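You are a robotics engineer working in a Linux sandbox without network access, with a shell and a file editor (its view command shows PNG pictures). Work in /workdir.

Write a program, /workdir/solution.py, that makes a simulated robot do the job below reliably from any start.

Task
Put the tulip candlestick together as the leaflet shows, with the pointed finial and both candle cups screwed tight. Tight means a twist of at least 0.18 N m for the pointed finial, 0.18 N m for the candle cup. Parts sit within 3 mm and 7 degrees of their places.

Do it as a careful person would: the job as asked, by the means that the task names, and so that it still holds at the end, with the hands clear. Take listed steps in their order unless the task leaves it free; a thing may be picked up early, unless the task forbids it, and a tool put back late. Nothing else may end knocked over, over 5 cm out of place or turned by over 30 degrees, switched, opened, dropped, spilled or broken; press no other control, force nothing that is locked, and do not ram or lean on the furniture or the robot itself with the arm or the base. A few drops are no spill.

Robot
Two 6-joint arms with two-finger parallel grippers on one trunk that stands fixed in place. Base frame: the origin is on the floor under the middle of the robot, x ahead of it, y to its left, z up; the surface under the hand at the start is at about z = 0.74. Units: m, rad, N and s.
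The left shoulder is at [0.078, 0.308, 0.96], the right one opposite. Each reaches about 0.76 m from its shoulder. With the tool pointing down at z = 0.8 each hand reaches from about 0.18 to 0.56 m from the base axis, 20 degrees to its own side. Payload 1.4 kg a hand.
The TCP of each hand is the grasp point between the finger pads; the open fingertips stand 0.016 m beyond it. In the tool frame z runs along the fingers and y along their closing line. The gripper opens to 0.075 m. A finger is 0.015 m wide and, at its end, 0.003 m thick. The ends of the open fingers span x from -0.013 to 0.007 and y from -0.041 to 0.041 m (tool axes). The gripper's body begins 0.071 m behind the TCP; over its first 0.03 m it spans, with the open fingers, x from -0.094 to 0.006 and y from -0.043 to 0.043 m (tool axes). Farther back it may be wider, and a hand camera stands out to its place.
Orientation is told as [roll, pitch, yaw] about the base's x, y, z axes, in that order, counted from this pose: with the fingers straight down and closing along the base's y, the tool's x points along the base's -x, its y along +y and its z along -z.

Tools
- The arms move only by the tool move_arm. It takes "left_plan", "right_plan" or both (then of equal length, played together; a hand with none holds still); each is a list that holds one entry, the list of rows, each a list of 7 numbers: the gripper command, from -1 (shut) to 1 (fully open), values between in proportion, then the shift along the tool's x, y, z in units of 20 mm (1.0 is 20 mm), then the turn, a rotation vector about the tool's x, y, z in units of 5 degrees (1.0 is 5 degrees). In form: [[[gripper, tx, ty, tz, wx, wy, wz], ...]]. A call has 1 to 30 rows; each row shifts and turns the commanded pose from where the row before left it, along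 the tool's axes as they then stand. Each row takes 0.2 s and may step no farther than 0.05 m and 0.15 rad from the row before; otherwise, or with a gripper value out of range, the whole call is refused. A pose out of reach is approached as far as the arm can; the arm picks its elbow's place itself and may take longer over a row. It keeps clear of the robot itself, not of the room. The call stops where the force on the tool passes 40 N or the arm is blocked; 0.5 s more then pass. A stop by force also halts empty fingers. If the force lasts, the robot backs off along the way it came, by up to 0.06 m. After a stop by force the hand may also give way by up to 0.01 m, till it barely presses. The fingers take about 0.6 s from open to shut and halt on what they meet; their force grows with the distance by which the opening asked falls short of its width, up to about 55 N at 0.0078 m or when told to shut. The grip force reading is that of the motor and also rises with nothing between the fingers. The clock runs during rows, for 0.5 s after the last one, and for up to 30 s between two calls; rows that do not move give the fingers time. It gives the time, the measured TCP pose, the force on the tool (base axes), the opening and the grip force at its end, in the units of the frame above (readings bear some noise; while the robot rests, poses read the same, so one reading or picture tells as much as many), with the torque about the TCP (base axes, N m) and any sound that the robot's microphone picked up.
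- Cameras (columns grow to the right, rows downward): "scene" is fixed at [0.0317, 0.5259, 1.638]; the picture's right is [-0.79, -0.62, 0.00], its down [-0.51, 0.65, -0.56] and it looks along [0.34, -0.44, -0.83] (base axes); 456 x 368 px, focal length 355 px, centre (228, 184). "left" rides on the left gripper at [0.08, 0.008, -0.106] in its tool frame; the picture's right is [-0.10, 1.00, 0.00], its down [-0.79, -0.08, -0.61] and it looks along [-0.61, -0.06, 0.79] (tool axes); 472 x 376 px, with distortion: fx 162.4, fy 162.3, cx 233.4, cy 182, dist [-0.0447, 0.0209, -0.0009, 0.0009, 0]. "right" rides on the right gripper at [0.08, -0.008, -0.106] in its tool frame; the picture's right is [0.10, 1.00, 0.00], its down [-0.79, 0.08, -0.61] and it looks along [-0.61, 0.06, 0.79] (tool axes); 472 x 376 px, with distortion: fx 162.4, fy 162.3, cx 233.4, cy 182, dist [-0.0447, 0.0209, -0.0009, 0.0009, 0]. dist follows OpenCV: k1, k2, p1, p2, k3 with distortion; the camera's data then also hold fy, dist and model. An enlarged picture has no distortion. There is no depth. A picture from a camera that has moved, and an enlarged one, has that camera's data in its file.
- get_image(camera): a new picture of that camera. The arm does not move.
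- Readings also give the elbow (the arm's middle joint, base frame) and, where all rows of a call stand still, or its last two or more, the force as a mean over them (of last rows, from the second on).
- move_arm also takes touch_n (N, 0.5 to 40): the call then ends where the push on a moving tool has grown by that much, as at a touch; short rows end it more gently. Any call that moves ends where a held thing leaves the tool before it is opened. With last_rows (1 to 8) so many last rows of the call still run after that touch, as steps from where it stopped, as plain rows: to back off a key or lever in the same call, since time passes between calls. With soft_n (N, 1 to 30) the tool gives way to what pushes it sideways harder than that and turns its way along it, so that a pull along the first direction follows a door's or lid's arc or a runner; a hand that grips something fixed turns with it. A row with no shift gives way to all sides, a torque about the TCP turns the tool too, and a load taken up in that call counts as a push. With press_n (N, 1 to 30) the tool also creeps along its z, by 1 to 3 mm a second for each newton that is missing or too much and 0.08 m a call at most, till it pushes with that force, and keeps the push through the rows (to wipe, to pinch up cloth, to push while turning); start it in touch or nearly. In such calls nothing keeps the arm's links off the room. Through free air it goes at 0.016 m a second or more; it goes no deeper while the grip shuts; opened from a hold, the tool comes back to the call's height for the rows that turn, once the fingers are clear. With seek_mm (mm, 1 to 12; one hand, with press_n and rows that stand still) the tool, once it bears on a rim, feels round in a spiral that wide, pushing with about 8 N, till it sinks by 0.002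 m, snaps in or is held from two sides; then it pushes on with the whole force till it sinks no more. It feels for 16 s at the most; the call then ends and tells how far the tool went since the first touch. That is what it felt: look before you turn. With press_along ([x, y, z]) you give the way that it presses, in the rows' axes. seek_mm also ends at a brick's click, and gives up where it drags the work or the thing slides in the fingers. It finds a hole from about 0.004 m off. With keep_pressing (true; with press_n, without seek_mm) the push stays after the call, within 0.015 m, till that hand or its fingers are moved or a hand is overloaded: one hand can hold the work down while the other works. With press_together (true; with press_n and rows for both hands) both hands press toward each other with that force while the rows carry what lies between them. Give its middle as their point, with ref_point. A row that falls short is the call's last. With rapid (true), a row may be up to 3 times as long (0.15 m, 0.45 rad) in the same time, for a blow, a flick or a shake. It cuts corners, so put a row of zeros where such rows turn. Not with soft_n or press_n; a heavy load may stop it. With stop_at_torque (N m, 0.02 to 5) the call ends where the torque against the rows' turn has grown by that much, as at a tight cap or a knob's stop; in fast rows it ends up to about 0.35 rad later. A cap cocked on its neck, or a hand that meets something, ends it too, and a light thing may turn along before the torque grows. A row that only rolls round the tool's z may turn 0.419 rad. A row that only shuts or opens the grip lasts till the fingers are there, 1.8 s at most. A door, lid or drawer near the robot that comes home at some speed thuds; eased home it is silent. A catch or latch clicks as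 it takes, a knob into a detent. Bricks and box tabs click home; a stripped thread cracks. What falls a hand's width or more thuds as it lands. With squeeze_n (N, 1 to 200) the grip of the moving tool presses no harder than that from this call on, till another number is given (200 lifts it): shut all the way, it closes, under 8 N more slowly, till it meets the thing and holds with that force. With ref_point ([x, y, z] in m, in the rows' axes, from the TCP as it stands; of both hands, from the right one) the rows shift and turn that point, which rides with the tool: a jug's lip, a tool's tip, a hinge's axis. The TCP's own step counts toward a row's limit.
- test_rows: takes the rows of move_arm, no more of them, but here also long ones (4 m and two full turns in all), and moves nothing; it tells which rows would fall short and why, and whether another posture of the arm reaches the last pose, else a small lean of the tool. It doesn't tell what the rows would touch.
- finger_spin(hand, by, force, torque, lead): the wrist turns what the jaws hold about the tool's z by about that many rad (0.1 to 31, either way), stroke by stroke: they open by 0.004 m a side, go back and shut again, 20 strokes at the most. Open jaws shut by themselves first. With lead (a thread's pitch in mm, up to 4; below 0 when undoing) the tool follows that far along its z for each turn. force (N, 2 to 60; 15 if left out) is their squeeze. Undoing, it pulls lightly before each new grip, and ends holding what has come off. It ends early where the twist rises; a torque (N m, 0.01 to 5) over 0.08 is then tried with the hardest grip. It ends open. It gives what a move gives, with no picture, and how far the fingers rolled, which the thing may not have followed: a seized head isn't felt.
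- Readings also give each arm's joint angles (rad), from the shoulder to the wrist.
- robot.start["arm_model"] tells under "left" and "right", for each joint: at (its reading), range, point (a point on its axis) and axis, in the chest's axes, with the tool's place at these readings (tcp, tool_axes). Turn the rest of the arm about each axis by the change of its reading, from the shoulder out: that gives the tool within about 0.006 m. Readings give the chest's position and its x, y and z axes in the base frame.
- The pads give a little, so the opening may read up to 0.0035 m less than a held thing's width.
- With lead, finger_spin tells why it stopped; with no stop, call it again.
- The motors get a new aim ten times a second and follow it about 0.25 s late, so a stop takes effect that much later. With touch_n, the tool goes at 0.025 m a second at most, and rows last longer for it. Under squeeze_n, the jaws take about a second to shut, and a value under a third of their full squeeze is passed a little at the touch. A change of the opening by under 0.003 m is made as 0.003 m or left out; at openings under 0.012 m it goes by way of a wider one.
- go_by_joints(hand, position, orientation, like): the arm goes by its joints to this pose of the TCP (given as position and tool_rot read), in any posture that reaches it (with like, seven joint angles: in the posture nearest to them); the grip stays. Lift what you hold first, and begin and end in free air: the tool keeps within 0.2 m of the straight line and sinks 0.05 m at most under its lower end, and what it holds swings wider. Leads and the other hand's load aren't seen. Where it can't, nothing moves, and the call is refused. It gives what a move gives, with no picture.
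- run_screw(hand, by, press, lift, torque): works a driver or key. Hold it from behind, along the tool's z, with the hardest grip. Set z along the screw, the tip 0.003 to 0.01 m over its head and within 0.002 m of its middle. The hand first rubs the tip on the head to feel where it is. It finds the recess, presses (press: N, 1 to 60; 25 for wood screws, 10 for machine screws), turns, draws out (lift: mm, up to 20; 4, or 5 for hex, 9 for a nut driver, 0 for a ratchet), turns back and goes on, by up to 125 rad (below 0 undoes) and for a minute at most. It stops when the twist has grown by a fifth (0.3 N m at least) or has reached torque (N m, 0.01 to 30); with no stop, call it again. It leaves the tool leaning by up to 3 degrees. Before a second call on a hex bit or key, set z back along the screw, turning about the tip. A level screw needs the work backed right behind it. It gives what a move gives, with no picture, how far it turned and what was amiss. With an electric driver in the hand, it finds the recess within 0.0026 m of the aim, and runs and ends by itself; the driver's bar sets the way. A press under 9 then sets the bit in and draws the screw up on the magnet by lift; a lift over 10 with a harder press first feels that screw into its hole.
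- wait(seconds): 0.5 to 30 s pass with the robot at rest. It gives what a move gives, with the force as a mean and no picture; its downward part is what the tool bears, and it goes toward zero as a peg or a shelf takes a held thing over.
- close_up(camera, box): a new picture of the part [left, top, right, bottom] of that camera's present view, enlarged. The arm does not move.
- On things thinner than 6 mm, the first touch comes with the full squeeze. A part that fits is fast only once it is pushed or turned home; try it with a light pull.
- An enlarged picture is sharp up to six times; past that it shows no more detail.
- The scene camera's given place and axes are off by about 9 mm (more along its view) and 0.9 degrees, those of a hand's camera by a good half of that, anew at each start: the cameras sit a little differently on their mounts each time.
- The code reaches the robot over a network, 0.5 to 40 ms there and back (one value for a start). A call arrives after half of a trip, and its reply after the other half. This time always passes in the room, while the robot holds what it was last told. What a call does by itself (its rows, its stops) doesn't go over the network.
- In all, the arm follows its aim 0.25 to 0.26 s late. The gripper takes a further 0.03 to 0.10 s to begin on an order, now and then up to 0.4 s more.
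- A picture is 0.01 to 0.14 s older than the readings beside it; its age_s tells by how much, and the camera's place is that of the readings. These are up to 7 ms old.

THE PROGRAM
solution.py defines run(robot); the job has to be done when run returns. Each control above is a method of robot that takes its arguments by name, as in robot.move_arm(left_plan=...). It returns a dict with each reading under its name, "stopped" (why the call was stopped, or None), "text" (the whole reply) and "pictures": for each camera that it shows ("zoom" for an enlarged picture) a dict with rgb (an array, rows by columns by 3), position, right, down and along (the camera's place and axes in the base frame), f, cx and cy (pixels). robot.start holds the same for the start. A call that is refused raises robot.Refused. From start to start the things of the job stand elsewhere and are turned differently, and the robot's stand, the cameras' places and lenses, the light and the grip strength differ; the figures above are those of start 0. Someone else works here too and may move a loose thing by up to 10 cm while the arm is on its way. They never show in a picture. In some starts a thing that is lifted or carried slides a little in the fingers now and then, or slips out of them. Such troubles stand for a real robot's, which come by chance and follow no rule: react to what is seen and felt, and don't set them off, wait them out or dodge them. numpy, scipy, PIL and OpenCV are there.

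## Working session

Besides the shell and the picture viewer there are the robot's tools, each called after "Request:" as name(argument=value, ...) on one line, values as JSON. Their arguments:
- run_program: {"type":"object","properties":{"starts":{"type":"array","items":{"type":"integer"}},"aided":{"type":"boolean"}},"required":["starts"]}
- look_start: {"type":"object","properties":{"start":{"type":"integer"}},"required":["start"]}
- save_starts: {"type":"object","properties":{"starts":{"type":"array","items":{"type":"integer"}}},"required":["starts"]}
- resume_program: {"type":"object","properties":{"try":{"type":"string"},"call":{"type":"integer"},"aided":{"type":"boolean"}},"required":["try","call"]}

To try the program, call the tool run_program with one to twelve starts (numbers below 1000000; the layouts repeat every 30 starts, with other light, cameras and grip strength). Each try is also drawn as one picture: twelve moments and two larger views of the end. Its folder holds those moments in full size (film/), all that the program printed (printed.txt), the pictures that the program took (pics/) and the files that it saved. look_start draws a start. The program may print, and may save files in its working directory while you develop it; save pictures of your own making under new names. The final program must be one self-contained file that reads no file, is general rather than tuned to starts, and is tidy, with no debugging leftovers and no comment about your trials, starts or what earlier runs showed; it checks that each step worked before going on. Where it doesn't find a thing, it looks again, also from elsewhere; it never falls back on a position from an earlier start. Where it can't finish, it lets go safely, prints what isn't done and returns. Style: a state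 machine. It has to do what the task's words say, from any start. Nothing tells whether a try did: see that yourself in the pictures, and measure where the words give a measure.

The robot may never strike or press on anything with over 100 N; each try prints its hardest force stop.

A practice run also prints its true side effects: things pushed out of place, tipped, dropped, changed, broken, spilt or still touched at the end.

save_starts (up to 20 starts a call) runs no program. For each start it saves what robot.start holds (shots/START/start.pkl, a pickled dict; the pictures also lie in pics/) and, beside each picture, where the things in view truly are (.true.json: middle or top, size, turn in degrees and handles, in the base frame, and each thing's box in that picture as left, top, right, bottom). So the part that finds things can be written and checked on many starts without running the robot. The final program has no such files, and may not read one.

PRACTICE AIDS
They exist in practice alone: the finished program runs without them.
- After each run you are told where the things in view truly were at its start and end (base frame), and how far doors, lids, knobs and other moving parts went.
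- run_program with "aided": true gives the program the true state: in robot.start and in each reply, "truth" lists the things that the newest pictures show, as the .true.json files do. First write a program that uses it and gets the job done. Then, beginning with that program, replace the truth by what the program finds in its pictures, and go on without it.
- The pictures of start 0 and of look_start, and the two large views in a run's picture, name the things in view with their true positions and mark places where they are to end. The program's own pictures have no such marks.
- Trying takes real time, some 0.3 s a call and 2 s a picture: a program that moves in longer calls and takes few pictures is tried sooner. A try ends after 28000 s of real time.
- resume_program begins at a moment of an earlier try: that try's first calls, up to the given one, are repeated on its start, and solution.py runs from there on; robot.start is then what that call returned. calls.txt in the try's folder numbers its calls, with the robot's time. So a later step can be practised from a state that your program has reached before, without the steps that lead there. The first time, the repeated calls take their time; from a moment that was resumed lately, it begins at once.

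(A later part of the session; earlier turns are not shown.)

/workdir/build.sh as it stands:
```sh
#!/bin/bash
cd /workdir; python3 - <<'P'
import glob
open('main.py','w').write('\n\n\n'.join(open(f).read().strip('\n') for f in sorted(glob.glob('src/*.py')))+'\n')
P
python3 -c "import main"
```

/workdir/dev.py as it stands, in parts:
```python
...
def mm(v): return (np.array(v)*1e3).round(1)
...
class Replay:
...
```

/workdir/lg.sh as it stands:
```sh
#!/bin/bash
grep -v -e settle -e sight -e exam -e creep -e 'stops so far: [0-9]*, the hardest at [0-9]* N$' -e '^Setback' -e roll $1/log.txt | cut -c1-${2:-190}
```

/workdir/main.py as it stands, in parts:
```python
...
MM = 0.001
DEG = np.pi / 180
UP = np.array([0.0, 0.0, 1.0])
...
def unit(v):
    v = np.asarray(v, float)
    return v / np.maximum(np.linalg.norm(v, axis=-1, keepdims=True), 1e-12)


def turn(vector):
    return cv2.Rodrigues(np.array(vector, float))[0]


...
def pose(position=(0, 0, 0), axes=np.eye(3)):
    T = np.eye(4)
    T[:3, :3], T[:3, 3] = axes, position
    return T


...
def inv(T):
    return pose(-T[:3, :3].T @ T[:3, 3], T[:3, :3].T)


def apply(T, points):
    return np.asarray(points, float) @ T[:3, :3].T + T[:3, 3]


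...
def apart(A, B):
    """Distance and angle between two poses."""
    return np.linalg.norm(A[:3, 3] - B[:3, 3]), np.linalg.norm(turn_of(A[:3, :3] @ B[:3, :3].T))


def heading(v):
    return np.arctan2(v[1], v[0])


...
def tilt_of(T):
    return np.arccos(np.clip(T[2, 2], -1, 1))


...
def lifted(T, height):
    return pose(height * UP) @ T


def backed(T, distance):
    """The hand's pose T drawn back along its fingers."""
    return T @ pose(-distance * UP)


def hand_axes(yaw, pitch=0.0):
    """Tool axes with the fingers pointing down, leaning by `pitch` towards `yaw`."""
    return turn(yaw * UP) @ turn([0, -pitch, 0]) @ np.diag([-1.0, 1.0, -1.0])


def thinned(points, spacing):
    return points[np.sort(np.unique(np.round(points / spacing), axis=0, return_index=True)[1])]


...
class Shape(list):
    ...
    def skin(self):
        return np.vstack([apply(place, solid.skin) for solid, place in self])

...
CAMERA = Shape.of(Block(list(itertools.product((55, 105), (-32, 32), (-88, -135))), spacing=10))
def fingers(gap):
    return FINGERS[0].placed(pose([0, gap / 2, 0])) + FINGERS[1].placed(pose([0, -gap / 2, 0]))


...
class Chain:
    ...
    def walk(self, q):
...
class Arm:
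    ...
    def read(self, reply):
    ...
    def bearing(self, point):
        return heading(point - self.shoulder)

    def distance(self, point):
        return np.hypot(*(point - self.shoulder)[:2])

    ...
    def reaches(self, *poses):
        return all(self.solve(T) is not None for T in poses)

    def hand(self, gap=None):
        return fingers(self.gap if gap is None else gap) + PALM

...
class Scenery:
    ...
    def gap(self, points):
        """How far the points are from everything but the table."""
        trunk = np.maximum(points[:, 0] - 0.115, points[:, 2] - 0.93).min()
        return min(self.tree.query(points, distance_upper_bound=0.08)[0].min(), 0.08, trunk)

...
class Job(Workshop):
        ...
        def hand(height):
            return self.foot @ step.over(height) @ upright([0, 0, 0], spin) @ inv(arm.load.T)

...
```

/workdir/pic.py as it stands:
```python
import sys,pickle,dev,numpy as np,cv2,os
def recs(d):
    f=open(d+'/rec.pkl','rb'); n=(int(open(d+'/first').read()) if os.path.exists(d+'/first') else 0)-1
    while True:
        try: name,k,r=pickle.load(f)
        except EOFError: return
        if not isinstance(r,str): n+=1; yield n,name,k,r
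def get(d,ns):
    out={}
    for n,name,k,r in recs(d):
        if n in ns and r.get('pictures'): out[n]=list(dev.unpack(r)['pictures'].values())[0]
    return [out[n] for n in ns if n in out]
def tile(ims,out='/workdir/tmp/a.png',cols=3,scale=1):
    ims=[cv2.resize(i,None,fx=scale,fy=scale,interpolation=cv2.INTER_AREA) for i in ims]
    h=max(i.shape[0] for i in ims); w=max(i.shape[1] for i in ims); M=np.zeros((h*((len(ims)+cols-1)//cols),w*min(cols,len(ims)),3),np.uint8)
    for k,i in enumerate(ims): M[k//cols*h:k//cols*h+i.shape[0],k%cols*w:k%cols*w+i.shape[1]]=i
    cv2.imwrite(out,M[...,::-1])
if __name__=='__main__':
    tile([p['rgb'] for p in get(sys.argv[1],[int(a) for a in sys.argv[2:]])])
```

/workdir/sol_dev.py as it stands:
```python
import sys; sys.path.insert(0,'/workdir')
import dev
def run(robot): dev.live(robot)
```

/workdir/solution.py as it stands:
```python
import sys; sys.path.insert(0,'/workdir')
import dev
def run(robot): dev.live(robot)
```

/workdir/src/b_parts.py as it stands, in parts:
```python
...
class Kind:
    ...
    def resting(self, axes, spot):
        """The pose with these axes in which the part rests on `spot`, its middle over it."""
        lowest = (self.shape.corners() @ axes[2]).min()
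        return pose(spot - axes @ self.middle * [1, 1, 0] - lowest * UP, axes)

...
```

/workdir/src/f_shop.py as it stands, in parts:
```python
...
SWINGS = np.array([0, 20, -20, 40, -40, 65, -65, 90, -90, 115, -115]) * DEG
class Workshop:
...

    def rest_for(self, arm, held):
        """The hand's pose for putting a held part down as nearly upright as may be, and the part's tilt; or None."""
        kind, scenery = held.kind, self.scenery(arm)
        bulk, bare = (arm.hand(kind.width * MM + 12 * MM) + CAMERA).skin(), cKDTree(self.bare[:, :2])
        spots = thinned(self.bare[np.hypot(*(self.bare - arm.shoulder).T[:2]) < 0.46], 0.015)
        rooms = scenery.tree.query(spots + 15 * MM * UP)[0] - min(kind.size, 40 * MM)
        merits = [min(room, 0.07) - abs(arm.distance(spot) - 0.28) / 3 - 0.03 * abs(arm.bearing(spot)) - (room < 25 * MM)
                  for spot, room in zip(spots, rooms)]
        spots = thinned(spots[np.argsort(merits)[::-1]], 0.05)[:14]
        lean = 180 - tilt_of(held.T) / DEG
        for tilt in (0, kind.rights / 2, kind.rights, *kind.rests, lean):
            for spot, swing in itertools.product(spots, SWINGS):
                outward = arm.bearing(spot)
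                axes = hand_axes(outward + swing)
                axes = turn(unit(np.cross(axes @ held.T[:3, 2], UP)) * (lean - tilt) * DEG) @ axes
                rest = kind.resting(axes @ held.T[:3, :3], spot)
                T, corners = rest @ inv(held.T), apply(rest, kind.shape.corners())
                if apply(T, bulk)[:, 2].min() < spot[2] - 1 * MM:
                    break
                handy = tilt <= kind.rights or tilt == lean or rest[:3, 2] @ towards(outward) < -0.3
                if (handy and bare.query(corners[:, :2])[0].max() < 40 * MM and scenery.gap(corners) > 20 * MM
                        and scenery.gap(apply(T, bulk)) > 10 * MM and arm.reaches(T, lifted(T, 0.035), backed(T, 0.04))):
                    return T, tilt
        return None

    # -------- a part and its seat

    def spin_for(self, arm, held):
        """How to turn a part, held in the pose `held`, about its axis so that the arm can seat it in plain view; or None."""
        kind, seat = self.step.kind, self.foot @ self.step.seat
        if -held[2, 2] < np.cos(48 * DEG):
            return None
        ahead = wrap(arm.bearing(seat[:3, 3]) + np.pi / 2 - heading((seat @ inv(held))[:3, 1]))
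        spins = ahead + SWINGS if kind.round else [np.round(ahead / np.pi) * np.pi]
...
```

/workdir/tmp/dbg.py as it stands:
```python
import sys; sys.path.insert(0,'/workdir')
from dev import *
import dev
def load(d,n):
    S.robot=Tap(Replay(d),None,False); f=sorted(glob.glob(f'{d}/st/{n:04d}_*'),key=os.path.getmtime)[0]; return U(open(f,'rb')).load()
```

```bash
cd /workdir; python3 - <<'E'
s=open('src/f_shop.py').read()
a=s.index('    def rest_for('); b=s.index('    # -------- a part and its seat')
s=s[:a]+'''    def free_spots(self, arm, scenery):
        """Bare spots within the arm's reach, the roomiest and handiest first."""
        spots = thinned(self.bare[np.hypot(*(self.bare - arm.shoulder).T[:2]) < 0.48], 0.015)
        rooms = scenery.tree.query(spots + 15 * MM * UP)[0]
        merits = [min(room, 0.1) - abs(arm.distance(spot) - 0.33) / 3 - 0.03 * abs(arm.bearing(spot))
                  for spot, room in zip(spots, rooms)]
        return thinned(spots[[i for i in np.argsort(merits)[::-1] if rooms[i] > 40 * MM]], 0.04)[:30]

    def rest_for(self, arm, held):
        """The hand's pose for putting a held part down as nearly upright as may be, and the part's tilt; or None."""
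        kind, scenery = held.kind, self.scenery(arm)
        bulk, bare = (arm.hand(kind.width * MM + 12 * MM) + CAMERA).skin(), cKDTree(self.bare[:, :2])
        spots, lean, hull = self.free_spots(arm, scenery), 180 - tilt_of(held.T) / DEG, kind.shape.skin()[::3]

        def clear(T, back):
            return scenery.gap(apply(T, bulk)) > 10 * MM and arm.reaches(T, lifted(T, 0.035), backed(T, back))

        for tilt in (0, kind.rights / 2, kind.rights, *kind.rests, lean):
            for spot, swing in itertools.product(spots, SWINGS):
                axes = hand_axes(arm.bearing(spot) + swing)
                axes = turn(unit(np.cross(axes @ held.T[:3, 2], UP)) * (lean - tilt) * DEG) @ axes
                rest = kind.resting(axes @ held.T[:3, :3], spot)
                T, points = rest @ inv(held.T), apply(rest, hull)
                if apply(T, bulk)[:, 2].min() < spot[2] - 1 * MM:
                    break
                if bare.query(points[:, :2])[0].max() < 40 * MM and scenery.gap(points) > 20 * MM and clear(T, 0.04):
                    again = pose(apply(rest, kind.middle), hand_axes(heading(-rest[:3, 2]), 41 * DEG))
                    if tilt <= kind.rights or tilt == lean or clear(again, kind.standoff + 0.01):
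                        return T, tilt
        return None

'''+s[b:]
open('src/f_shop.py','w').write(s)
E
./build.sh; timeout 570 python3 tmp/chain.py runs/026_start0 12 2>&1 | grep -v ' ok[0-2] '
```

```text
ball {'ok0': 8, 'ok1': 4} 8s
collar {'ok0': 3, 'ok1': 9} 31s
arm {'ok0': 1, 'ok1': 11} 17s
finial {'ok0': 4, 'ok1': 8} 22s
drip dish {'ok0': 2, 'ok1': 10} 19s
candle cup {'ok0': 3, 'ok2': 5, 'ok1': 4} 95s
candle {'ok0': 3, 'ok1': 9} 21s
shade {'ok0': 5, 'ok1': 5, 'ok2': 2} 64s
```

```bash
cd /workdir; echo '{"patience":7,"real":4800}' > conf.json; cp sol_dev.py solution.py
```

```text
(no output)
```

Request:
run_program(starts=[35,36,37,39], aided=true)

```text
start 35: the program ran to its end; ended at 1086 s after 1100 calls; force stops 0; side effects: none; picture: runs/030_start35/film.png
truly, at the start (base frame, m): candlestick foot middle [0.572, 0.057, 0.8], turned -77.0 degrees; red glass ball middle [0.342, 0.48, 0.767], turned -86.0 degrees; brass collar middle [0.347, 0.401, 0.758], turned -86.0 degrees; candlestick arm middle [0.468, 0.311, 0.764], turned 4.0 degrees; drip dish middle [0.531, 0.492, 0.754], turned -86.0 degrees; short candle middle [0.453, -0.214, 0.778], turned -79.0 degrees; tulip shade middle [0.556, -0.194, 0.792], turned -79.0 degrees; drip dish middle [0.567, 0.411, 0.754], turned -86.0 degrees; short candle middle [0.474, -0.324, 0.778], turned -79.0 degrees; tulip shade middle [0.577, -0.304, 0.792], turned -79.0 degrees; pointed finial middle [0.432, 0.406, 0.768], turned -86.0 degrees; candle cup middle [0.365, -0.231, 0.766], turned -79.0 degrees; candle cup middle [0.385, -0.34, 0.766], turned -79.0 degrees; right candlestick tray middle [0.483, -0.265, 0.747], turned -79.0 degrees; left candlestick tray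 middle [0.462, 0.399, 0.747], turned -86.0 degrees
truly, at the end (base frame, m): candlestick foot middle [0.352, 0.018, 0.8], turned -97.0 degrees; red glass ball middle [0.353, 0.018, 0.789], turned -167.0 degrees; brass collar middle [0.353, 0.018, 0.822], turned -151.0 degrees; candlestick arm middle [0.352, 0.018, 0.852], turned -96.0 degrees; drip dish middle [0.344, -0.066, 0.856], turned 157.0 degrees; tulip shade middle [0.361, 0.103, 0.921], turned -40.0 degrees; drip dish middle [0.361, 0.102, 0.856], turned -134.0 degrees; short candle middle [0.344, -0.067, 0.907], turned -37.0 degrees; tulip shade middle [0.345, -0.067, 0.921], turned -40.0 degrees; pointed finial middle [0.352, 0.018, 0.87], turned -161.0 degrees; candle cup middle [0.361, 0.103, 0.876], turned -48.0 degrees; candle cup middle [0.344, -0.067, 0.876], turned -41.0 degrees; left candlestick tray middle [0.462, 0.399, 0.747], turned -86.0 degrees; right candlestick tray middle [0.483, -0.265, 0.747], turned -79.0 degrees; yellow t-shirt middle [0.501, -0.559, 0.773], its own corners (two of the hem, then the upper outer ends) [[0.437, -0.554, 0.741], [0.475, -0.564, 0.741], [0.526, -0.652, 0.741], [0.451, -0.48, 0.741]], the middle of its top edge [0.598, -0.575, 0.741], 22% lying open
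The candlestick is complete.
[1100 1086s] END real 2265

start 36: the program ran to its end; ended at 1115 s after 1077 calls; force stops 0; side effects: none; picture: runs/030_start36/film.png
truly, at the start (base frame, m): candlestick foot middle [0.51, -0.011, 0.8], turned -69.0 degrees; red glass ball middle [0.328, 0.43, 0.767], turned -97.0 degrees; brass collar middle [0.319, 0.352, 0.758], turned -97.0 degrees; candlestick arm middle [0.422, 0.241, 0.764], turned -7.0 degrees; drip dish middle [0.517, 0.408, 0.754], turned -97.0 degrees; short candle middle [0.379, -0.264, 0.778], turned -91.0 degrees; tulip shade middle [0.484, -0.266, 0.792], turned -91.0 degrees; drip dish middle [0.537, 0.321, 0.754], turned -97.0 degrees; short candle middle [0.376, -0.375, 0.778], turned -91.0 degrees; tulip shade middle [0.481, -0.378, 0.792], turned -91.0 degrees; pointed finial middle [0.403, 0.342, 0.768], turned -97.0 degrees; candle cup middle [0.289, -0.262, 0.766], turned -91.0 degrees; candle cup middle [0.286, -0.373, 0.766], turned -91.0 degrees; left candlestick tray middle [0.432, 0.329, 0.747], turned -97.0 degrees; yellow t-shirt middle [0.451, -0.609, 0.773], its own corners (two of the hem, then the upper outer ends) [[0.387, -0.604, 0.741], [0.425, -0.614, 0.741], [0.476, -0.702, 0.741], [0.401, -0.53, 0.741]], the middle of its top edge [0.548, -0.625, 0.741], 22% lying open; right candlestick tray middle [0.398, -0.32, 0.747], turned -91.0 degrees
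truly, at the end (base frame, m): candlestick foot middle [0.344, 0.015, 0.8], turned -72.0 degrees; red glass ball middle [0.345, 0.015, 0.789], turned -170.0 degrees; brass collar middle [0.345, 0.015, 0.822], turned -153.0 degrees; candlestick arm middle [0.344, 0.015, 0.852], turned -76.0 degrees; drip dish middle [0.365, -0.068, 0.856], turned 155.0 degrees; tulip shade middle [0.325, 0.098, 0.921], turned -43.0 degrees; drip dish middle [0.323, 0.097, 0.856], turned -139.0 degrees; tulip shade middle [0.366, -0.067, 0.921], turned -41.0 degrees; pointed finial middle [0.344, 0.015, 0.87], turned -152.0 degrees; candle cup middle [0.324, 0.098, 0.876], turned -53.0 degrees; candle cup middle [0.365, -0.067, 0.876], turned -43.0 degrees; right candlestick tray middle [0.398, -0.32, 0.747], turned -91.0 degrees; left candlestick tray middle [0.432, 0.329, 0.747], turned -97.0 degrees; yellow t-shirt middle [0.451, -0.609, 0.773], its own corners (two of the hem, then the upper outer ends) [[0.387, -0.604, 0.741], [0.425, -0.614, 0.741], [0.476, -0.702, 0.741], [0.401, -0.53, 0.741]], the middle of its top edge [0.548, -0.625, 0.741], 22% lying open
Setback: the left arm was stopped: stopped in row 5 (left hand): the h
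The candlestick is complete.
[1077 1115s] END real 2314

start 37: the program ran to its end; ended at 1265 s after 1283 calls; force stops 2, the hardest at 60 N; side effects: none; picture: runs/030_start37/film.png
truly, at the start (base frame, m): candlestick foot middle [0.539, 0.062, 0.8], turned -116.0 degrees; red glass ball middle [0.326, 0.445, 0.767], turned -86.0 degrees; brass collar middle [0.332, 0.366, 0.758], turned -86.0 degrees; candlestick arm middle [0.454, 0.277, 0.764], turned 4.0 degrees; drip dish middle [0.516, 0.459, 0.754], turned -86.0 degrees; short candle middle [0.418, -0.2, 0.778], turned -93.0 degrees; tulip shade middle [0.523, -0.206, 0.792], turned -93.0 degrees; drip dish middle [0.552, 0.378, 0.754], turned -86.0 degrees; short candle middle [0.412, -0.311, 0.778], turned -93.0 degrees; tulip shade middle [0.516, -0.318, 0.792], turned -93.0 degrees; pointed finial middle [0.417, 0.372, 0.768], turned -86.0 degrees; candle cup middle [0.328, -0.195, 0.766], turned -93.0 degrees; candle cup middle [0.322, -0.306, 0.766], turned -93.0 degrees; right candlestick tray middle [0.435, -0.257, 0.747], turned -93.0 degrees; left candlestick tray middle [0.447, 0.365, 0.747], turned -86.0 degrees; yellow t-shirt middle [0.451, -0.559, 0.773], its own corners (two of the hem, then the upper outer ends) [[0.387, -0.554, 0.741], [0.425, -0.564, 0.741], [0.476, -0.652, 0.741], [0.401, -0.48, 0.741]], the middle of its top edge [0.548, -0.575, 0.741], 22% lying open
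truly, at the end (base frame, m): candlestick foot middle [0.352, 0.023, 0.8], turned -102.0 degrees; red glass ball middle [0.353, 0.023, 0.789], turned -159.0 degrees; brass collar middle [0.353, 0.024, 0.822], turned -142.0 degrees; candlestick arm middle [0.352, 0.023, 0.852], turned -103.0 degrees; drip dish middle [0.332, -0.059, 0.856], turned -147.0 degrees; short candle middle [0.418, -0.2, 0.778], turned -93.0 degrees; tulip shade middle [0.523, -0.206, 0.792], turned -93.0 degrees; drip dish middle [0.372, 0.106, 0.856], turned -127.0 degrees; short candle middle [0.412, -0.311, 0.778], turned -93.0 degrees; tulip shade middle [0.516, -0.318, 0.792], turned -93.0 degrees; pointed finial middle [0.352, 0.023, 0.87], turned -152.0 degrees; candle cup middle [0.333, -0.059, 0.88], turned 178.0 degrees; candle cup middle [0.372, 0.106, 0.876], turned 72.0 degrees; right candlestick tray middle [0.435, -0.257, 0.747], turned -93.0 degrees; left candlestick tray middle [0.447, 0.365, 0.747], turned -86.0 degrees; yellow t-shirt middle [0.451, -0.559, 0.773], its own corners (two of the hem, then the upper outer ends) [[0.387, -0.554, 0.741], [0.425, -0.564, 0.741], [0.476, -0.652, 0.741], [0.401, -0.48, 0.741]], the middle of its top edge [0.548, -0.575, 0.741], 22% lying open
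Setback: the fingers did not close on the candle cup
Setback: the right arm was stopped: stopped in row 6 (right hand): the
Setback: the right arm cannot reach that far
Setback: the right arm cannot reach that far
Setback: the right arm cannot reach that far
Setback: the fingers did not close on the candle cup
Setback: the right arm was stopped: stopped in row 5 (right hand): the
Not done: candle cup, candle, candle, shade, shade
[1280 1265s] END real 2584

start 39: the program ran to its end; ended at 1135 s after 1150 calls; force stops 0; side effects: none; picture: runs/030_start39/film.png
truly, at the start (base frame, m): candlestick foot middle [0.538, -0.012, 0.8], turned -111.0 degrees; red glass ball middle [0.307, 0.354, 0.767], turned -75.0 degrees; brass collar middle [0.328, 0.278, 0.758], turned -75.0 degrees; candlestick arm middle [0.465, 0.214, 0.764], turned 15.0 degrees; drip dish middle [0.491, 0.404, 0.754], turned -75.0 degrees; short candle middle [0.404, -0.318, 0.778], turned -90.0 degrees; tulip shade middle [0.509, -0.318, 0.792], turned -90.0 degrees; drip dish middle [0.542, 0.332, 0.754], turned -75.0 degrees; short candle middle [0.403, -0.429, 0.778], turned -90.0 degrees; tulip shade middle [0.508, -0.43, 0.792], turned -90.0 degrees; pointed finial middle [0.41, 0.3, 0.768], turned -75.0 degrees; candle cup middle [0.314, -0.318, 0.766], turned -90.0 degrees; candle cup middle [0.313, -0.429, 0.766], turned -90.0 degrees; left candlestick tray middle [0.442, 0.299, 0.747], turned -75.0 degrees; right candlestick tray middle [0.424, -0.374, 0.747], turned -90.0 degrees
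truly, at the end (base frame, m): candlestick foot middle [0.343, -0.026, 0.8], turned -102.0 degrees; red glass ball middle [0.343, -0.026, 0.789], turned -139.0 degrees; brass collar middle [0.343, -0.027, 0.822], turned -120.0 degrees; candlestick arm middle [0.343, -0.027, 0.852], turned -102.0 degrees; drip dish middle [0.326, -0.11, 0.856], turned -103.0 degrees; tulip shade middle [0.361, 0.056, 0.921], turned -39.0 degrees; drip dish middle [0.362, 0.057, 0.856], turned -119.0 degrees; short candle middle [0.326, -0.11, 0.907], turned -32.0 degrees; tulip shade middle [0.326, -0.11, 0.921], turned -35.0 degrees; pointed finial middle [0.343, -0.026, 0.87], turned -140.0 degrees; candle cup middle [0.361, 0.057, 0.876], turned -28.0 degrees; candle cup middle [0.325, -0.11, 0.876], turned -29.0 degrees; left candlestick tray middle [0.442, 0.299, 0.747], turned -75.0 degrees; right candlestick tray middle [0.424, -0.374, 0.747], turned -90.0 degrees; yellow t-shirt middle [0.452, -0.659, 0.773], its own corners (two of the hem, then the upper outer ends) [[0.387, -0.654, 0.741], [0.425, -0.663, 0.741], [0.476, -0.752, 0.741], [0.402, -0.58, 0.741]], the middle of its top edge [0.548, -0.675, 0.741], 22% lying open
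Setback: a part next to the ball has been moved
Setback: a part next to the drip dish has been moved
The candlestick is complete.
[1150 1135s] END real 2422
```

```bash
cd /workdir; ./lg.sh runs/030_start37 215 | grep -n -e SETBACK | cut -c1-120; ./lg.sh runs/030_start37 215 | awk -F'[][ ]' '$2>830' | head -80
```

```text
193:[805 777s] SETBACK the fingers did not close on the candle cup [('cup', [335, -58, 880], 0), ('cup', [371, 108, 876]
234:[869 844s] SETBACK the right arm was stopped: stopped in row 6 (right hand): the force on the tool passed its limit 
248:[933 905s] SETBACK the right arm cannot reach that far [('cup', [335, -58, 880], 0), ('cup', [371, 108, 876], 0)]
262:[995 969s] SETBACK the right arm cannot reach that far [('cup', [335, -58, 880], 0), ('cup', [371, 108, 876], 0)]
277:[1098 1082s] SETBACK the right arm cannot reach that far [('cup', [335, -58, 880], 0), ('cup', [371, 108, 876], 0)]
296:[1219 1197s] SETBACK the fingers did not close on the candle cup [('cup', [332, -59, 880], 0), ('cup', [372, 106, 87
312:[1276 1255s] SETBACK the right arm was stopped: stopped in row 5 (right hand): the force on the tool passed its limi
[831 808s] TEXT right hand out of reach, approached as far as the arm can: row 2 (row 2: the arm would meet the other arm; short by 0.005 m and 0.017 rad)
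[832 809s] TEXT right hand out of reach, approached as far as the arm can: row 1 (row 1: the arm would meet the other arm; short by 0.008 m and 0.017 rad)
[833 810s] TEXT right hand out of reach, approached as far as the arm can: row 1 (row 1: the arm would meet the other arm; short by 0.009 m and 0.017 rad)
[834 810s] TEXT right hand out of reach, approached as far as the arm can: row 1 (row 1: the arm would meet the other arm; short by 0.007 m and 0.017 rad)
[835 811s] TEXT right hand out of reach, approached as far as the arm can: row 1 (row 1: the arm would meet the other arm; short by 0.011 m and 0.017 rad)
[836 812s] TEXT right hand out of reach, approached as far as the arm can: row 1 (row 1: the arm would meet the other arm; short by 0.009 m and 0.017 rad)
[840 812s]   meas [ 0.9 -0.8  3.2] lean0.2 sup 0.50/0.43 dp [-2.8 -2.5 -0.9] w [-0.9  0.1 -1.7] true[-0.3  0.1  4. ] tilt0 foot[353.  25.]y-101.0
[841 814s] TEXT right hand out of reach, approached as far as the arm can: row 1 (row 1: the arm would meet the other arm; short by 0.014 m and 0.0 rad)
[842 814s] TEXT right hand out of reach, approached as far as the arm can: row 1 (row 1: the arm would meet the other arm; short by 0.008 m and 0.017 rad)
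[843 815s] TEXT right hand out of reach, approached as far as the arm can: row 1 (row 1: the arm would meet the other arm; short by 0.007 m and 0.017 rad)
[844 816s] TEXT right hand out of reach, approached as far as the arm can: row 1 (row 1: the arm would meet the other arm; short by 0.007 m and 0.017 rad)
[845 816s] TEXT right hand out of reach, approached as far as the arm can: row 1 (row 1: the arm would meet the other arm; short by 0.008 m and 0.017 rad)
[848 821s] TEXT right hand out of reach, approached as far as the arm can: row 1 (row 1: the arm would meet the other arm; short by 0.007 m and 0.017 rad)
[849 821s] TEXT right hand out of reach, approached as far as the arm can: row 1 (row 1: the arm would meet the other arm; short by 0.006 m and 0.017 rad)
[850 822s] TEXT right hand out of reach, approached as far as the arm can: row 1 (row 1: the arm would meet the other arm; short by 0.008 m and 0.017 rad)
[853 826s] TEXT right hand out of reach, approached as far as the arm can: row 2 (row 2: the arm would meet the other arm; short by 0.003 m and 0.209 rad)
[855 828s] TEXT right hand out of reach, approached as far as the arm can: row 2 (row 2: joint 6 at its end (1 is at the shoulder); short by 0.002 m and 0.122 rad)
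[857 831s] TEXT right hand out of reach, approached as far as the arm can: row 1 (row 1: the arm would meet the other arm; short by 0.003 m and 0.0 rad)
[858 831s] TEXT right hand out of reach, approached as far as the arm can: row 1 (row 1: the arm would meet the other arm; short by 0.006 m and 0.0 rad)
[859 832s] TEXT right hand out of reach, approached as far as the arm can: row 1 (row 1: the arm would meet the other arm; short by 0.006 m and 0.017 rad)
[861 834s] TEXT right hand out of reach, approached as far as the arm can: row 1 (row 1: the arm would meet the other arm; short by 0.005 m and 0.209 rad)
[863 836s] TEXT right hand out of reach, approached as far as the arm can: row 2 (row 2: joint 6 at its end (1 is at the shoulder); short by 0.007 m and 0.297 rad)
[865 839s] TEXT right hand out of reach, approached as far as the arm can: row 1 (row 1: the arm would meet the other arm; short by 0.005 m and 0.0 rad)
[866 840s] TEXT right hand out of reach, approached as far as the arm can: row 1 (row 1: the arm would meet the other arm; short by 0.007 m and 0.0 rad)
[867 840s] TEXT right hand out of reach, approached as far as the arm can: row 1 (row 1: the arm would meet the other arm; short by 0.008 m and 0.0 rad)
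[868 843s] TEXT stopped in row 1 (right hand): the held thing left the tool; the commanded pose is now the measured one
[869 844s] TEXT stops so far: 1, the hardest at 51 N | stopped in row 6 (right hand): the force on the tool passed its limit at 51 N (the readings are from after the stop); the commanded pose is now the measured one
[869 844s] SETBACK the right arm was stopped: stopped in row 6 (right hand): the force on the tool passed its limit at 51 N (the readings are from after the stop); the commanded pose is now the measured one [('cup',
[869 844s] == recover candle cup real 1711
[875 856s] == review candle cup real 1723
[876 859s] watch left [-152.5  248.6  116.8] q [ 26. -37. 141.  31.  69. -24.]
[877 862s] watch right [ -51.1 -283.9  116.5] q [ 22. -15. 128.  32.  52. -49.]
[881 862s]   review 16 sup 0.47 n 3189 [345.1  24.6 739.6] yaw 77.9
[881 862s]   review 1 sup 0.50 n 519 [327.1 -58.3 846.9] yaw 77.9
[887 862s]   meas [ 0.7 -0.7  3.7] lean0.3 sup 0.47/0.48 dp [ 0.   0.2 -0.3] w [ 2.   3.4 -0.5] true[-0.3  0.1  4. ] tilt0 foot[353.  25.]y-101.0
[887 862s] == check candle cup real 1740
[891 862s]   meas [ 0.7 -0.7  3.7] lean0.3 sup 0.47/0.48 dp [ 0.7 -0.7 -0.3] w [ 2.   3.6 -0.4] true[-0.3  0.1  4. ] tilt0 foot[353.  25.]y-101.0
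[891 862s] == screw candle cup real 1745
[892 869s] watch left [-113.7  270.4  111.7] q [ 39. -24. 136.  24.  71. -21.]
[904 878s]   meas [ 1.1 -1.7  3.3] lean0.5 sup 0.39/0.43 dp [-1.7 -3.5 -2.4] w [-2.2  1.3 -3.5] true[-0.3  0.1  4. ] tilt0 foot[353.  25.]y-101.0
[932 903s]   meas [ 0.8 -0.6  3.7] lean0.3 sup 0.50/0.47 dp [ 2.4 -0.9  4.8] w [-0.7  0.8 -0.6] true[-0.3  0.1  4. ] tilt0 foot[353.  25.]y-101.0
[933 905s] SETBACK the right arm cannot reach that far [('cup', [335, -58, 880], 0), ('cup', [371, 108, 876], 0)]
[933 905s] == recover candle cup real 1812
[940 917s] == review candle cup real 1830
[941 921s] watch left [-83.8 279.5 115.5] q [ 12. -20. 131.  41.  51. -51.]
[942 924s] watch right [ -51.5 -284.9  116.7] q [ 22. -15. 128.  32.  52. -49.]
[946 924s]   review 16 sup 0.46 n 3114 [345.2  24.8 739.4] yaw 77.9
[946 924s]   review 1 sup 0.47 n 510 [327.3 -58.  846.7] yaw 77.9
[952 924s]   meas [ 0.7 -0.7  3.7] lean0.3 sup 0.46/0.48 dp [ 0.1  0.1 -0.2] w [ 3.2  4.  -1. ] true[-0.3  0.1  4. ] tilt0 foot[353.  25.]y-101.0
[952 924s] == check candle cup real 1855
[956 924s]   meas [ 0.7 -0.7  3.7] lean0.3 sup 0.46/0.48 dp [ 0.6 -0.7 -0.4] w [ 3.1  4.2 -1. ] true[-0.3  0.1  4. ] tilt0 foot[353.  25.]y-101.0
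[956 924s] == screw candle cup real 1860
[957 930s] watch left [-41.5 289.3 111.7] q [ 27. -12. 125.  35.  53. -46.]
[967 939s]   meas [ 1.3 -1.5  3.5] lean1.4 sup 0.35/0.43 dp [-1.6 -3.5 -0.6] w [-1.2  1.3 -2.1] true[-0.3  0.1  4. ] tilt0 foot[353.  25.]y-101.0
[994 968s]   meas [ 0.7 -0.7  3.5] lean0.2 sup 0.52/0.47 dp [ 2.9 -0.6  3.2] w [ 0.6  0.9 -0.6] true[-0.3  0.1  4. ] tilt0 foot[353.  25.]y-101.0
[995 969s] SETBACK the right arm cannot reach that far [('cup', [335, -58, 880], 0), ('cup', [371, 108, 876], 0)]
[995 969s] == recover candle cup real 1939
[1002 983s] == review candle cup real 1963
[1003 986s] watch left [-83.6 279.  115. ] q [ 12. -20. 131.  41.  51. -52.]
[1004 989s] watch right [-123.3 -260.3  119. ] q [ 35. -29. 138.  22.  70. -23.]
[1008 989s]   review 16 sup 0.49 n 3228 [346.9  23.8 740.2] yaw 77.6
[1008 989s]   review 1 sup 0.48 n 511 [328.6 -58.9 848. ] yaw 77.6
[1014 989s]   meas [ 0.6 -0.7  3.6] lean0.2 sup 0.47/0.46 dp [ 0.6  0.5 -0.4] w [ 4.9  3.8 -0.6] true[-0.3  0.1  4. ] tilt0 foot[353.  25.]y-101.0
[1014 989s] == check candle cup real 1983
[1018 989s]   meas [ 0.5 -0.7  3.6] lean0.3 sup 0.47/0.46 dp [ 0.7 -0.6 -0.4] w [ 5.   4.1 -0.4] true[-0.3  0.1  4. ] tilt0 foot[353.  25.]y-101.0
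[1018 989s] == screw candle cup real 1987
[1019 995s] watch left [-41.9 288.4 112.2] q [ 27. -11. 124.  35.  53. -45.]
[1029 1005s]   meas [ 0.6 -0.6  3.5] lean0.2 sup 0.47/0.47 dp [-1.6 -4.   0.1] w [ 1.4 -0.1 -0.7] true[-0.3  0.1  4. ] tilt0 foot[353.  25.]y-101.0
[1053 1030s]   meas [ 0.5 -0.5  3.4] lean0.3 sup 0.49/0.46 dp [-0.9  0.9  1.2] w [ 0.1  0.7 -1.2] true[-0.3  0.1  4. ] tilt0 foot[353.  25.]y-101.0
[1085 1064s]   meas [ 0.7 -1.9  3. ] lean1.1 sup 0.40/0.43 dp [-1.2 -0.7 -0.6] w [-2.1  1.6 -2.9] true[-0.3  0.1  4. ] tilt0 foot[353.  24.]y-101.0
[1098 1082s] SETBACK the right arm cannot reach that far [('cup', [335, -58, 880], 0), ('cup', [371, 108, 876], 0)]
[1098 1082s] == recover candle cup real 2187
[1103 1093s] == find_foot candle cup real 2199
[1107 1095s] == measure_foot candle cup real 2204
[1151 1126s] cal left [-0.3 -0.1  1.2 -1.5 -2.7  1.6] [-4.7  6.4  3.6]
[1151 1126s] cal right [-1.4  0.1  0.7  3.1 -2.5  2.4] [ 4.7 -6.4 -2. ]
[1151 1126s] misfit [1.5 0.5 0.5 1.  1.7 1.7 0.7 0.7 0.6 1.2 0.2 0.5 1.4 0.5 0.8 0.8 0.9 0.3 0.6 0.8 0.8 0.7 0.6 0.7] [array([533.5,  58. , 740. ]), array([345.9,  22.6, 740. ]), array([346.3,  22. , 740. ])]
[1151 1126s] foot [346.3  22.  740. ] err[-6.7 -2.   0.3] yaw-1.6
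[1151 1126s] == review candle cup real 2268
[1152 1130s] watch left [-153.   248.1  116.5] q [ 26. -36. 141.  31.  69. -23.]
```

```bash
cd /workdir; ./lg.sh runs/030_start37 235 | awk -F'[][ ]' '$2>690 && $2<831' | sed 's/TEXT right hand out of reach, approached as far as the arm can//' | head -70; for r in 35 36 37 39; do echo $r; grep -o 'row [0-9]*: [a-z 0-9]*' runs/030_start$r/log.txt | sed 's/row [0-9]*: //' | sort | uniq -c; done
```

```text
[695 674s]   meas [-0.  -0.  -0.1] lean0.1 sup 0.53/0.49 dp [-0.7  0.3  0. ] w [-3.4  1.4 -2.1] true[ 0.3 -0.1 -0. ] tilt0 foot[353.  25.]y-101.0
[704 684s] == step_done candle cup real 1396
[704 684s] == next_step candle cup real 1396
[704 684s] == fetch candle cup real 1397
[723 701s] took candle cup gap 30.4 miss [ 1.2 -0.1  1.3] pitch 12 load [-1.3  0.   7.7] lean 12
[724 703s] == place candle cup real 1426
[725 706s] watch left [-96.4 240.  106.9] q [ 43. -18. 132.  20.  74. -18.]
[730 709s]   meas [-6.7 -1.8 36.4] lean2.0 sup 0.51/0.50 dp [-0.4 -0.3  0.1] w [ 1.1 -1.8 -1.4] true[-7.3  0.1 37. ] tilt1 foot[353.  25.]y-101.0
[738 714s]   meas [-1.   2.1 21.5] lean0.1 sup 0.50/0.48 dp [ 0.2  0.7 -0.1] w [ 1.3 -2.  -1.6] true[-1.3  2.1 22. ] tilt0 foot[353.  25.]y-101.0
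[747 721s]   meas [ 0.6 -0.3  3.4] lean0.3 sup 0.48/0.47 dp [-0.   0.5  0.2] w [ 1.3 -2.1 -1.6] true[-0.3  0.1  4. ] tilt0 foot[353.  25.]y-101.0
[749 724s] == check candle cup real 1481
[753 724s]   meas [0.4 0.4 3.7] lean0.1 sup 0.51/0.48 dp [ 1.2  0.6 -0.3] w [ 2.1 -1.8 -1.7] true[-0.3  0.1  4. ] tilt0 foot[353.  25.]y-101.0
[753 724s] == screw candle cup real 1484
[754 727s] watch left [-106.6  260.7  118.5] q [ 41. -22. 133.  22.  73. -20.]
[756 732s] : row 2 (row 2: the arm would meet the other arm; short by 0.007 m and 0.017 rad)
[757 733s] : row 2 (row 2: the arm would meet the other arm; short by 0.005 m and 0.017 rad)
[758 733s] : row 1 (row 1: the arm would meet the other arm; short by 0.008 m and 0.017 rad)
[759 734s] : row 1 (row 1: the arm would meet the other arm; short by 0.005 m and 0.017 rad)
[760 735s] : row 1 (row 1: the arm would meet the other arm; short by 0.005 m and 0.017 rad)
[761 736s] : row 1 (row 1: the arm would meet the other arm; short by 0.005 m and 0.017 rad)
[762 736s] : row 1 (row 1: the arm would meet the other arm; short by 0.005 m and 0.017 rad)
[766 736s]   meas [ 0.9 -0.8  3.1] lean0.4 sup 0.51/0.41 dp [-1.1  0.7 -1.1] w [-1.6 -1.6 -1.8] true[-0.3  0.1  4. ] tilt0 foot[353.  25.]y-101.0
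[767 738s] : row 1 (row 1: the arm would meet the other arm; short by 0.012 m and 0.0 rad)
[768 739s] : row 1 (row 1: the arm would meet the other arm; short by 0.007 m and 0.017 rad)
[769 740s] : row 1 (row 1: the arm would meet the other arm; short by 0.006 m and 0.017 rad)
[770 740s] : row 1 (row 1: the arm would meet the other arm; short by 0.005 m and 0.017 rad)
[771 741s] : row 1 (row 1: the arm would meet the other arm; short by 0.006 m and 0.017 rad)
[774 746s] : row 1 (row 1: the arm would meet the other arm; short by 0.007 m and 0.017 rad)
[775 746s] : row 1 (row 1: the arm would meet the other arm; short by 0.005 m and 0.017 rad)
[776 747s] : row 1 (row 1: the arm would meet the other arm; short by 0.006 m and 0.017 rad)
[777 748s] : row 1 (row 1: the arm would meet the other arm; short by 0.005 m and 0.017 rad)
[780 752s] : row 1 (row 1: the arm would meet the other arm; short by 0.006 m and 0.017 rad)
[781 753s] : row 1 (row 1: the arm would meet the other arm; short by 0.005 m and 0.017 rad)
[785 758s] : row 1 (row 1: the arm would meet the other arm; short by 0.003 m and 0.105 rad)
[787 760s] : row 2 (row 2: joint 6 at its end (1 is at the shoulder); short by 0.006 m and 0.192 rad)
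[789 763s] : row 1 (row 1: the arm would meet the other arm; short by 0.013 m and 0.035 rad)
[790 764s] : row 1 (row 1: the arm would meet the other arm; short by 0.013 m and 0.035 rad)
[791 764s] : row 1 (row 1: the arm would meet the other arm; short by 0.011 m and 0.035 rad)
[794 768s] : row 1 (row 1: the arm would meet the other arm; short by 0.009 m and 0.052 rad)
[795 768s] : row 1 (row 1: the arm would meet the other arm; short by 0.011 m and 0.035 rad)
[796 769s] : row 1 (row 1: the arm would meet the other arm; short by 0.01 m and 0.035 rad)
[797 770s] : row 1 (row 1: the arm would meet the other arm; short by 0.01 m and 0.035 rad)
[800 773s] : row 1 (row 1: the arm would meet the other arm; short by 0.007 m and 0.035 rad)
[801 774s] : row 1 (row 1: the arm would meet the other arm; short by 0.005 m and 0.035 rad)
[802 774s] : row 1 (row 1: the arm would meet the other arm; short by 0.006 m and 0.035 rad)
[803 775s] : row 1 (row 1: the arm would meet the other arm; short by 0.006 m and 0.035 rad)
[805 777s] SETBACK the fingers did not close on the candle cup [('cup', [335, -58, 880], 0), ('cup', [371, 108, 876], 0)]
[805 777s] == recover candle cup real 1601
[806 778s] : row 1 (row 1: the arm would meet the other arm; short by 0.038 m and 0.105 rad)
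[811 789s] == review candle cup real 1614
[812 792s] watch left [-150.4  245.1  119.1] q [ 27. -36. 141.  31.  70. -23.]
[813 795s] watch right [-122.9 -259.5  118.4] q [ 35. -29. 139.  21.  70. -23.]
[817 795s]   review 16 sup 0.49 n 3346 [346.9  24.4 739.8] yaw 77.8
[817 795s]   review 1 sup 0.51 n 519 [329.  -59.  847.4] yaw 77.8
[823 795s]   meas [0.1 0.4 3.8] lean0.2 sup 0.49/0.46 dp [ 0.2  0.1 -0.2] w [ 4.4  2.5 -0.1] true[-0.3  0.1  4. ] tilt0 foot[353.  25.]y-101.0
[823 795s] == check candle cup real 1632
[827 795s]   meas [0.1 0.4 3.8] lean0.2 sup 0.49/0.46 dp [ 0.1  0.4 -0.1] w [4.4 2.5 0. ] true[-0.3  0.1  4. ] tilt0 foot[353.  25.]y-101.0
[827 795s] == screw candle cup real 1636
[828 802s] watch left [-113.   268.8  112.9] q [ 39. -24. 135.  24.  71. -21.]
[830 807s] : row 2 (row 2: the arm would meet the other arm; short by 0.006 m and 0.017 rad)
35
36
37
      6 joint 4 at its end 
     17 joint 6 at its end 
    162 the arm would meet the other arm
39
```

```bash
cd /workdir; cat > tmp/meet.py <<'E'
exec(open('/workdir/tmp/dbg.py').read())
import pic,re
def seg(a,b,n=12): return np.linspace(a,b,n)
for d in sys.argv[1:]:
    R=Replay(d); arms=[Arm(R,s) for s in('left','right')]; out=[]
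    for n,name,k,r in pic.recs(d):
        if name!='move_arm': continue
        meet='meet the other' in r['text']
        P=[]
        for a in arms:
            T=a.read(r); _,ax,pts=a.chain.walk(a.q); P.append((T,pts,a))
        if apart(P[0][0],P[1][0])[0]>0.33: continue
        def parts(T,pts,a): return dict(up=seg(pts[1],pts[2]),fore=seg(pts[2],pts[3]),wr=seg(pts[3],pts[4]),ax=seg(pts[4],apply(T,[0,0,-0.07])),fing=apply(T,fingers(a.gap).skin()[::4]),palm=apply(T,PALM.skin()[::4]),cam=apply(T,CAMERA.skin()))
        A,B=parts(*P[0]),parts(*P[1])
        D={(x,y):cKDTree(A[x]).query(B[y])[0].min() for x in A for y in B}
        best=sorted(D,key=D.get)[:4]
        out.append((meet,n,D[best[0]],' '.join(f'{x}-{y} {D[x,y]*1e3:.0f}' for x,y in best),np.degrees(r['right_tool_rot'][2]).round()))
    print(d)
    for o in [o for o in out if o[0]][::14]: print('  MEET',o[1],o[3],o[4])
    for o in sorted([o for o in out if not o[0]],key=lambda o:o[2])[:40:8]: print('  free',o[1],o[3],o[4])
print(mm(P[0][1]),mm(P[0][0][:3,3]))
E
python3 tmp/meet.py runs/030_start37 runs/030_start35 runs/030_start36 runs/030_start39
```

```text
runs/030_start37
  MEET 567 palm-palm 36 fing-palm 41 palm-wr 64 palm-ax 64 168.0
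  MEET 602 palm-palm 41 fing-palm 44 palm-wr 65 palm-ax 65 175.0
  MEET 758 palm-palm 9 fing-palm 19 fing-fing 37 palm-wr 61 149.0
  MEET 780 palm-palm 9 fing-palm 18 fing-fing 37 palm-wr 62 149.0
  MEET 806 fing-palm 8 palm-palm 12 fing-fing 35 palm-wr 57 149.0
  MEET 849 palm-palm 17 fing-palm 34 fing-fing 53 palm-wr 68 149.0
  MEET 898 palm-palm 15 fing-palm 35 fing-fing 55 palm-wr 69 149.0
  MEET 924 palm-palm 16 fing-palm 24 fing-fing 43 palm-wr 62 149.0
  MEET 1080 palm-palm 17 fing-palm 21 fing-fing 55 palm-wr 59 144.0
  MEET 1189 palm-palm 17 fing-palm 36 fing-fing 56 palm-wr 68 149.0
  MEET 1215 fing-palm 15 palm-palm 20 fing-fing 45 palm-wr 64 152.0
  MEET 1258 palm-palm 15 fing-palm 37 fing-fing 54 palm-wr 69 149.0
  free 868 palm-palm 6 fing-palm 9 fing-fing 34 palm-wr 53 149.0
  free 864 palm-palm 8 fing-palm 14 fing-fing 35 palm-wr 56 149.0
  free 755 palm-palm 10 fing-palm 18 fing-fing 39 palm-wr 61 148.0
  free 893 palm-palm 13 fing-palm 39 fing-fing 57 palm-wr 72 148.0
  free 355 cam-fing 14 cam-palm 64 cam-ax 83 palm-fing 102 73.0
runs/030_start35
  free 550 palm-palm 12 palm-fing 28 fing-fing 45 cam-fing 58 35.0
  free 549 palm-palm 13 palm-fing 28 fing-fing 46 cam-fing 58 35.0
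  free 611 palm-palm 15 palm-fing 24 fing-fing 27 cam-fing 53 46.0
  free 610 palm-palm 17 palm-fing 25 fing-fing 33 cam-fing 49 46.0
  free 601 palm-palm 19 palm-fing 27 fing-fing 37 cam-fing 52 46.0
runs/030_start36
  free 283 palm-fing 18 palm-palm 27 fing-fing 49 wr-palm 71 78.0
  free 405 palm-palm 21 palm-fing 30 fing-fing 59 wr-palm 73 63.0
  free 406 palm-palm 22 palm-fing 30 fing-fing 60 wr-palm 74 63.0
  free 428 palm-palm 23 palm-fing 31 fing-fing 61 wr-palm 75 63.0
  free 435 palm-palm 24 palm-fing 31 fing-fing 60 wr-palm 76 63.0
runs/030_start39
  free 856 fing-palm 13 palm-palm 33 fing-fing 50 fing-wr 72 134.0
  free 858 fing-palm 15 palm-palm 31 fing-fing 47 fing-wr 73 136.0
  free 849 fing-palm 17 palm-palm 35 fing-fing 51 fing-wr 76 135.0
  free 876 fing-cam 18 palm-cam 63 ax-cam 85 fing-palm 109 -68.0
  free 887 fing-palm 19 palm-palm 35 fing-fing 58 fing-wr 77 135.0
[[  59.9  299.9  919. ]
 [  80.   299.9  959.9]
 [  12.2  299.8 1215. ]
 [ 263.2  300.1 1239.9]
 [ 328.6  300.1 1187.4]
 [ 306.3  298.5 1139.5]] [ 317.4  292.  1001.9]
```

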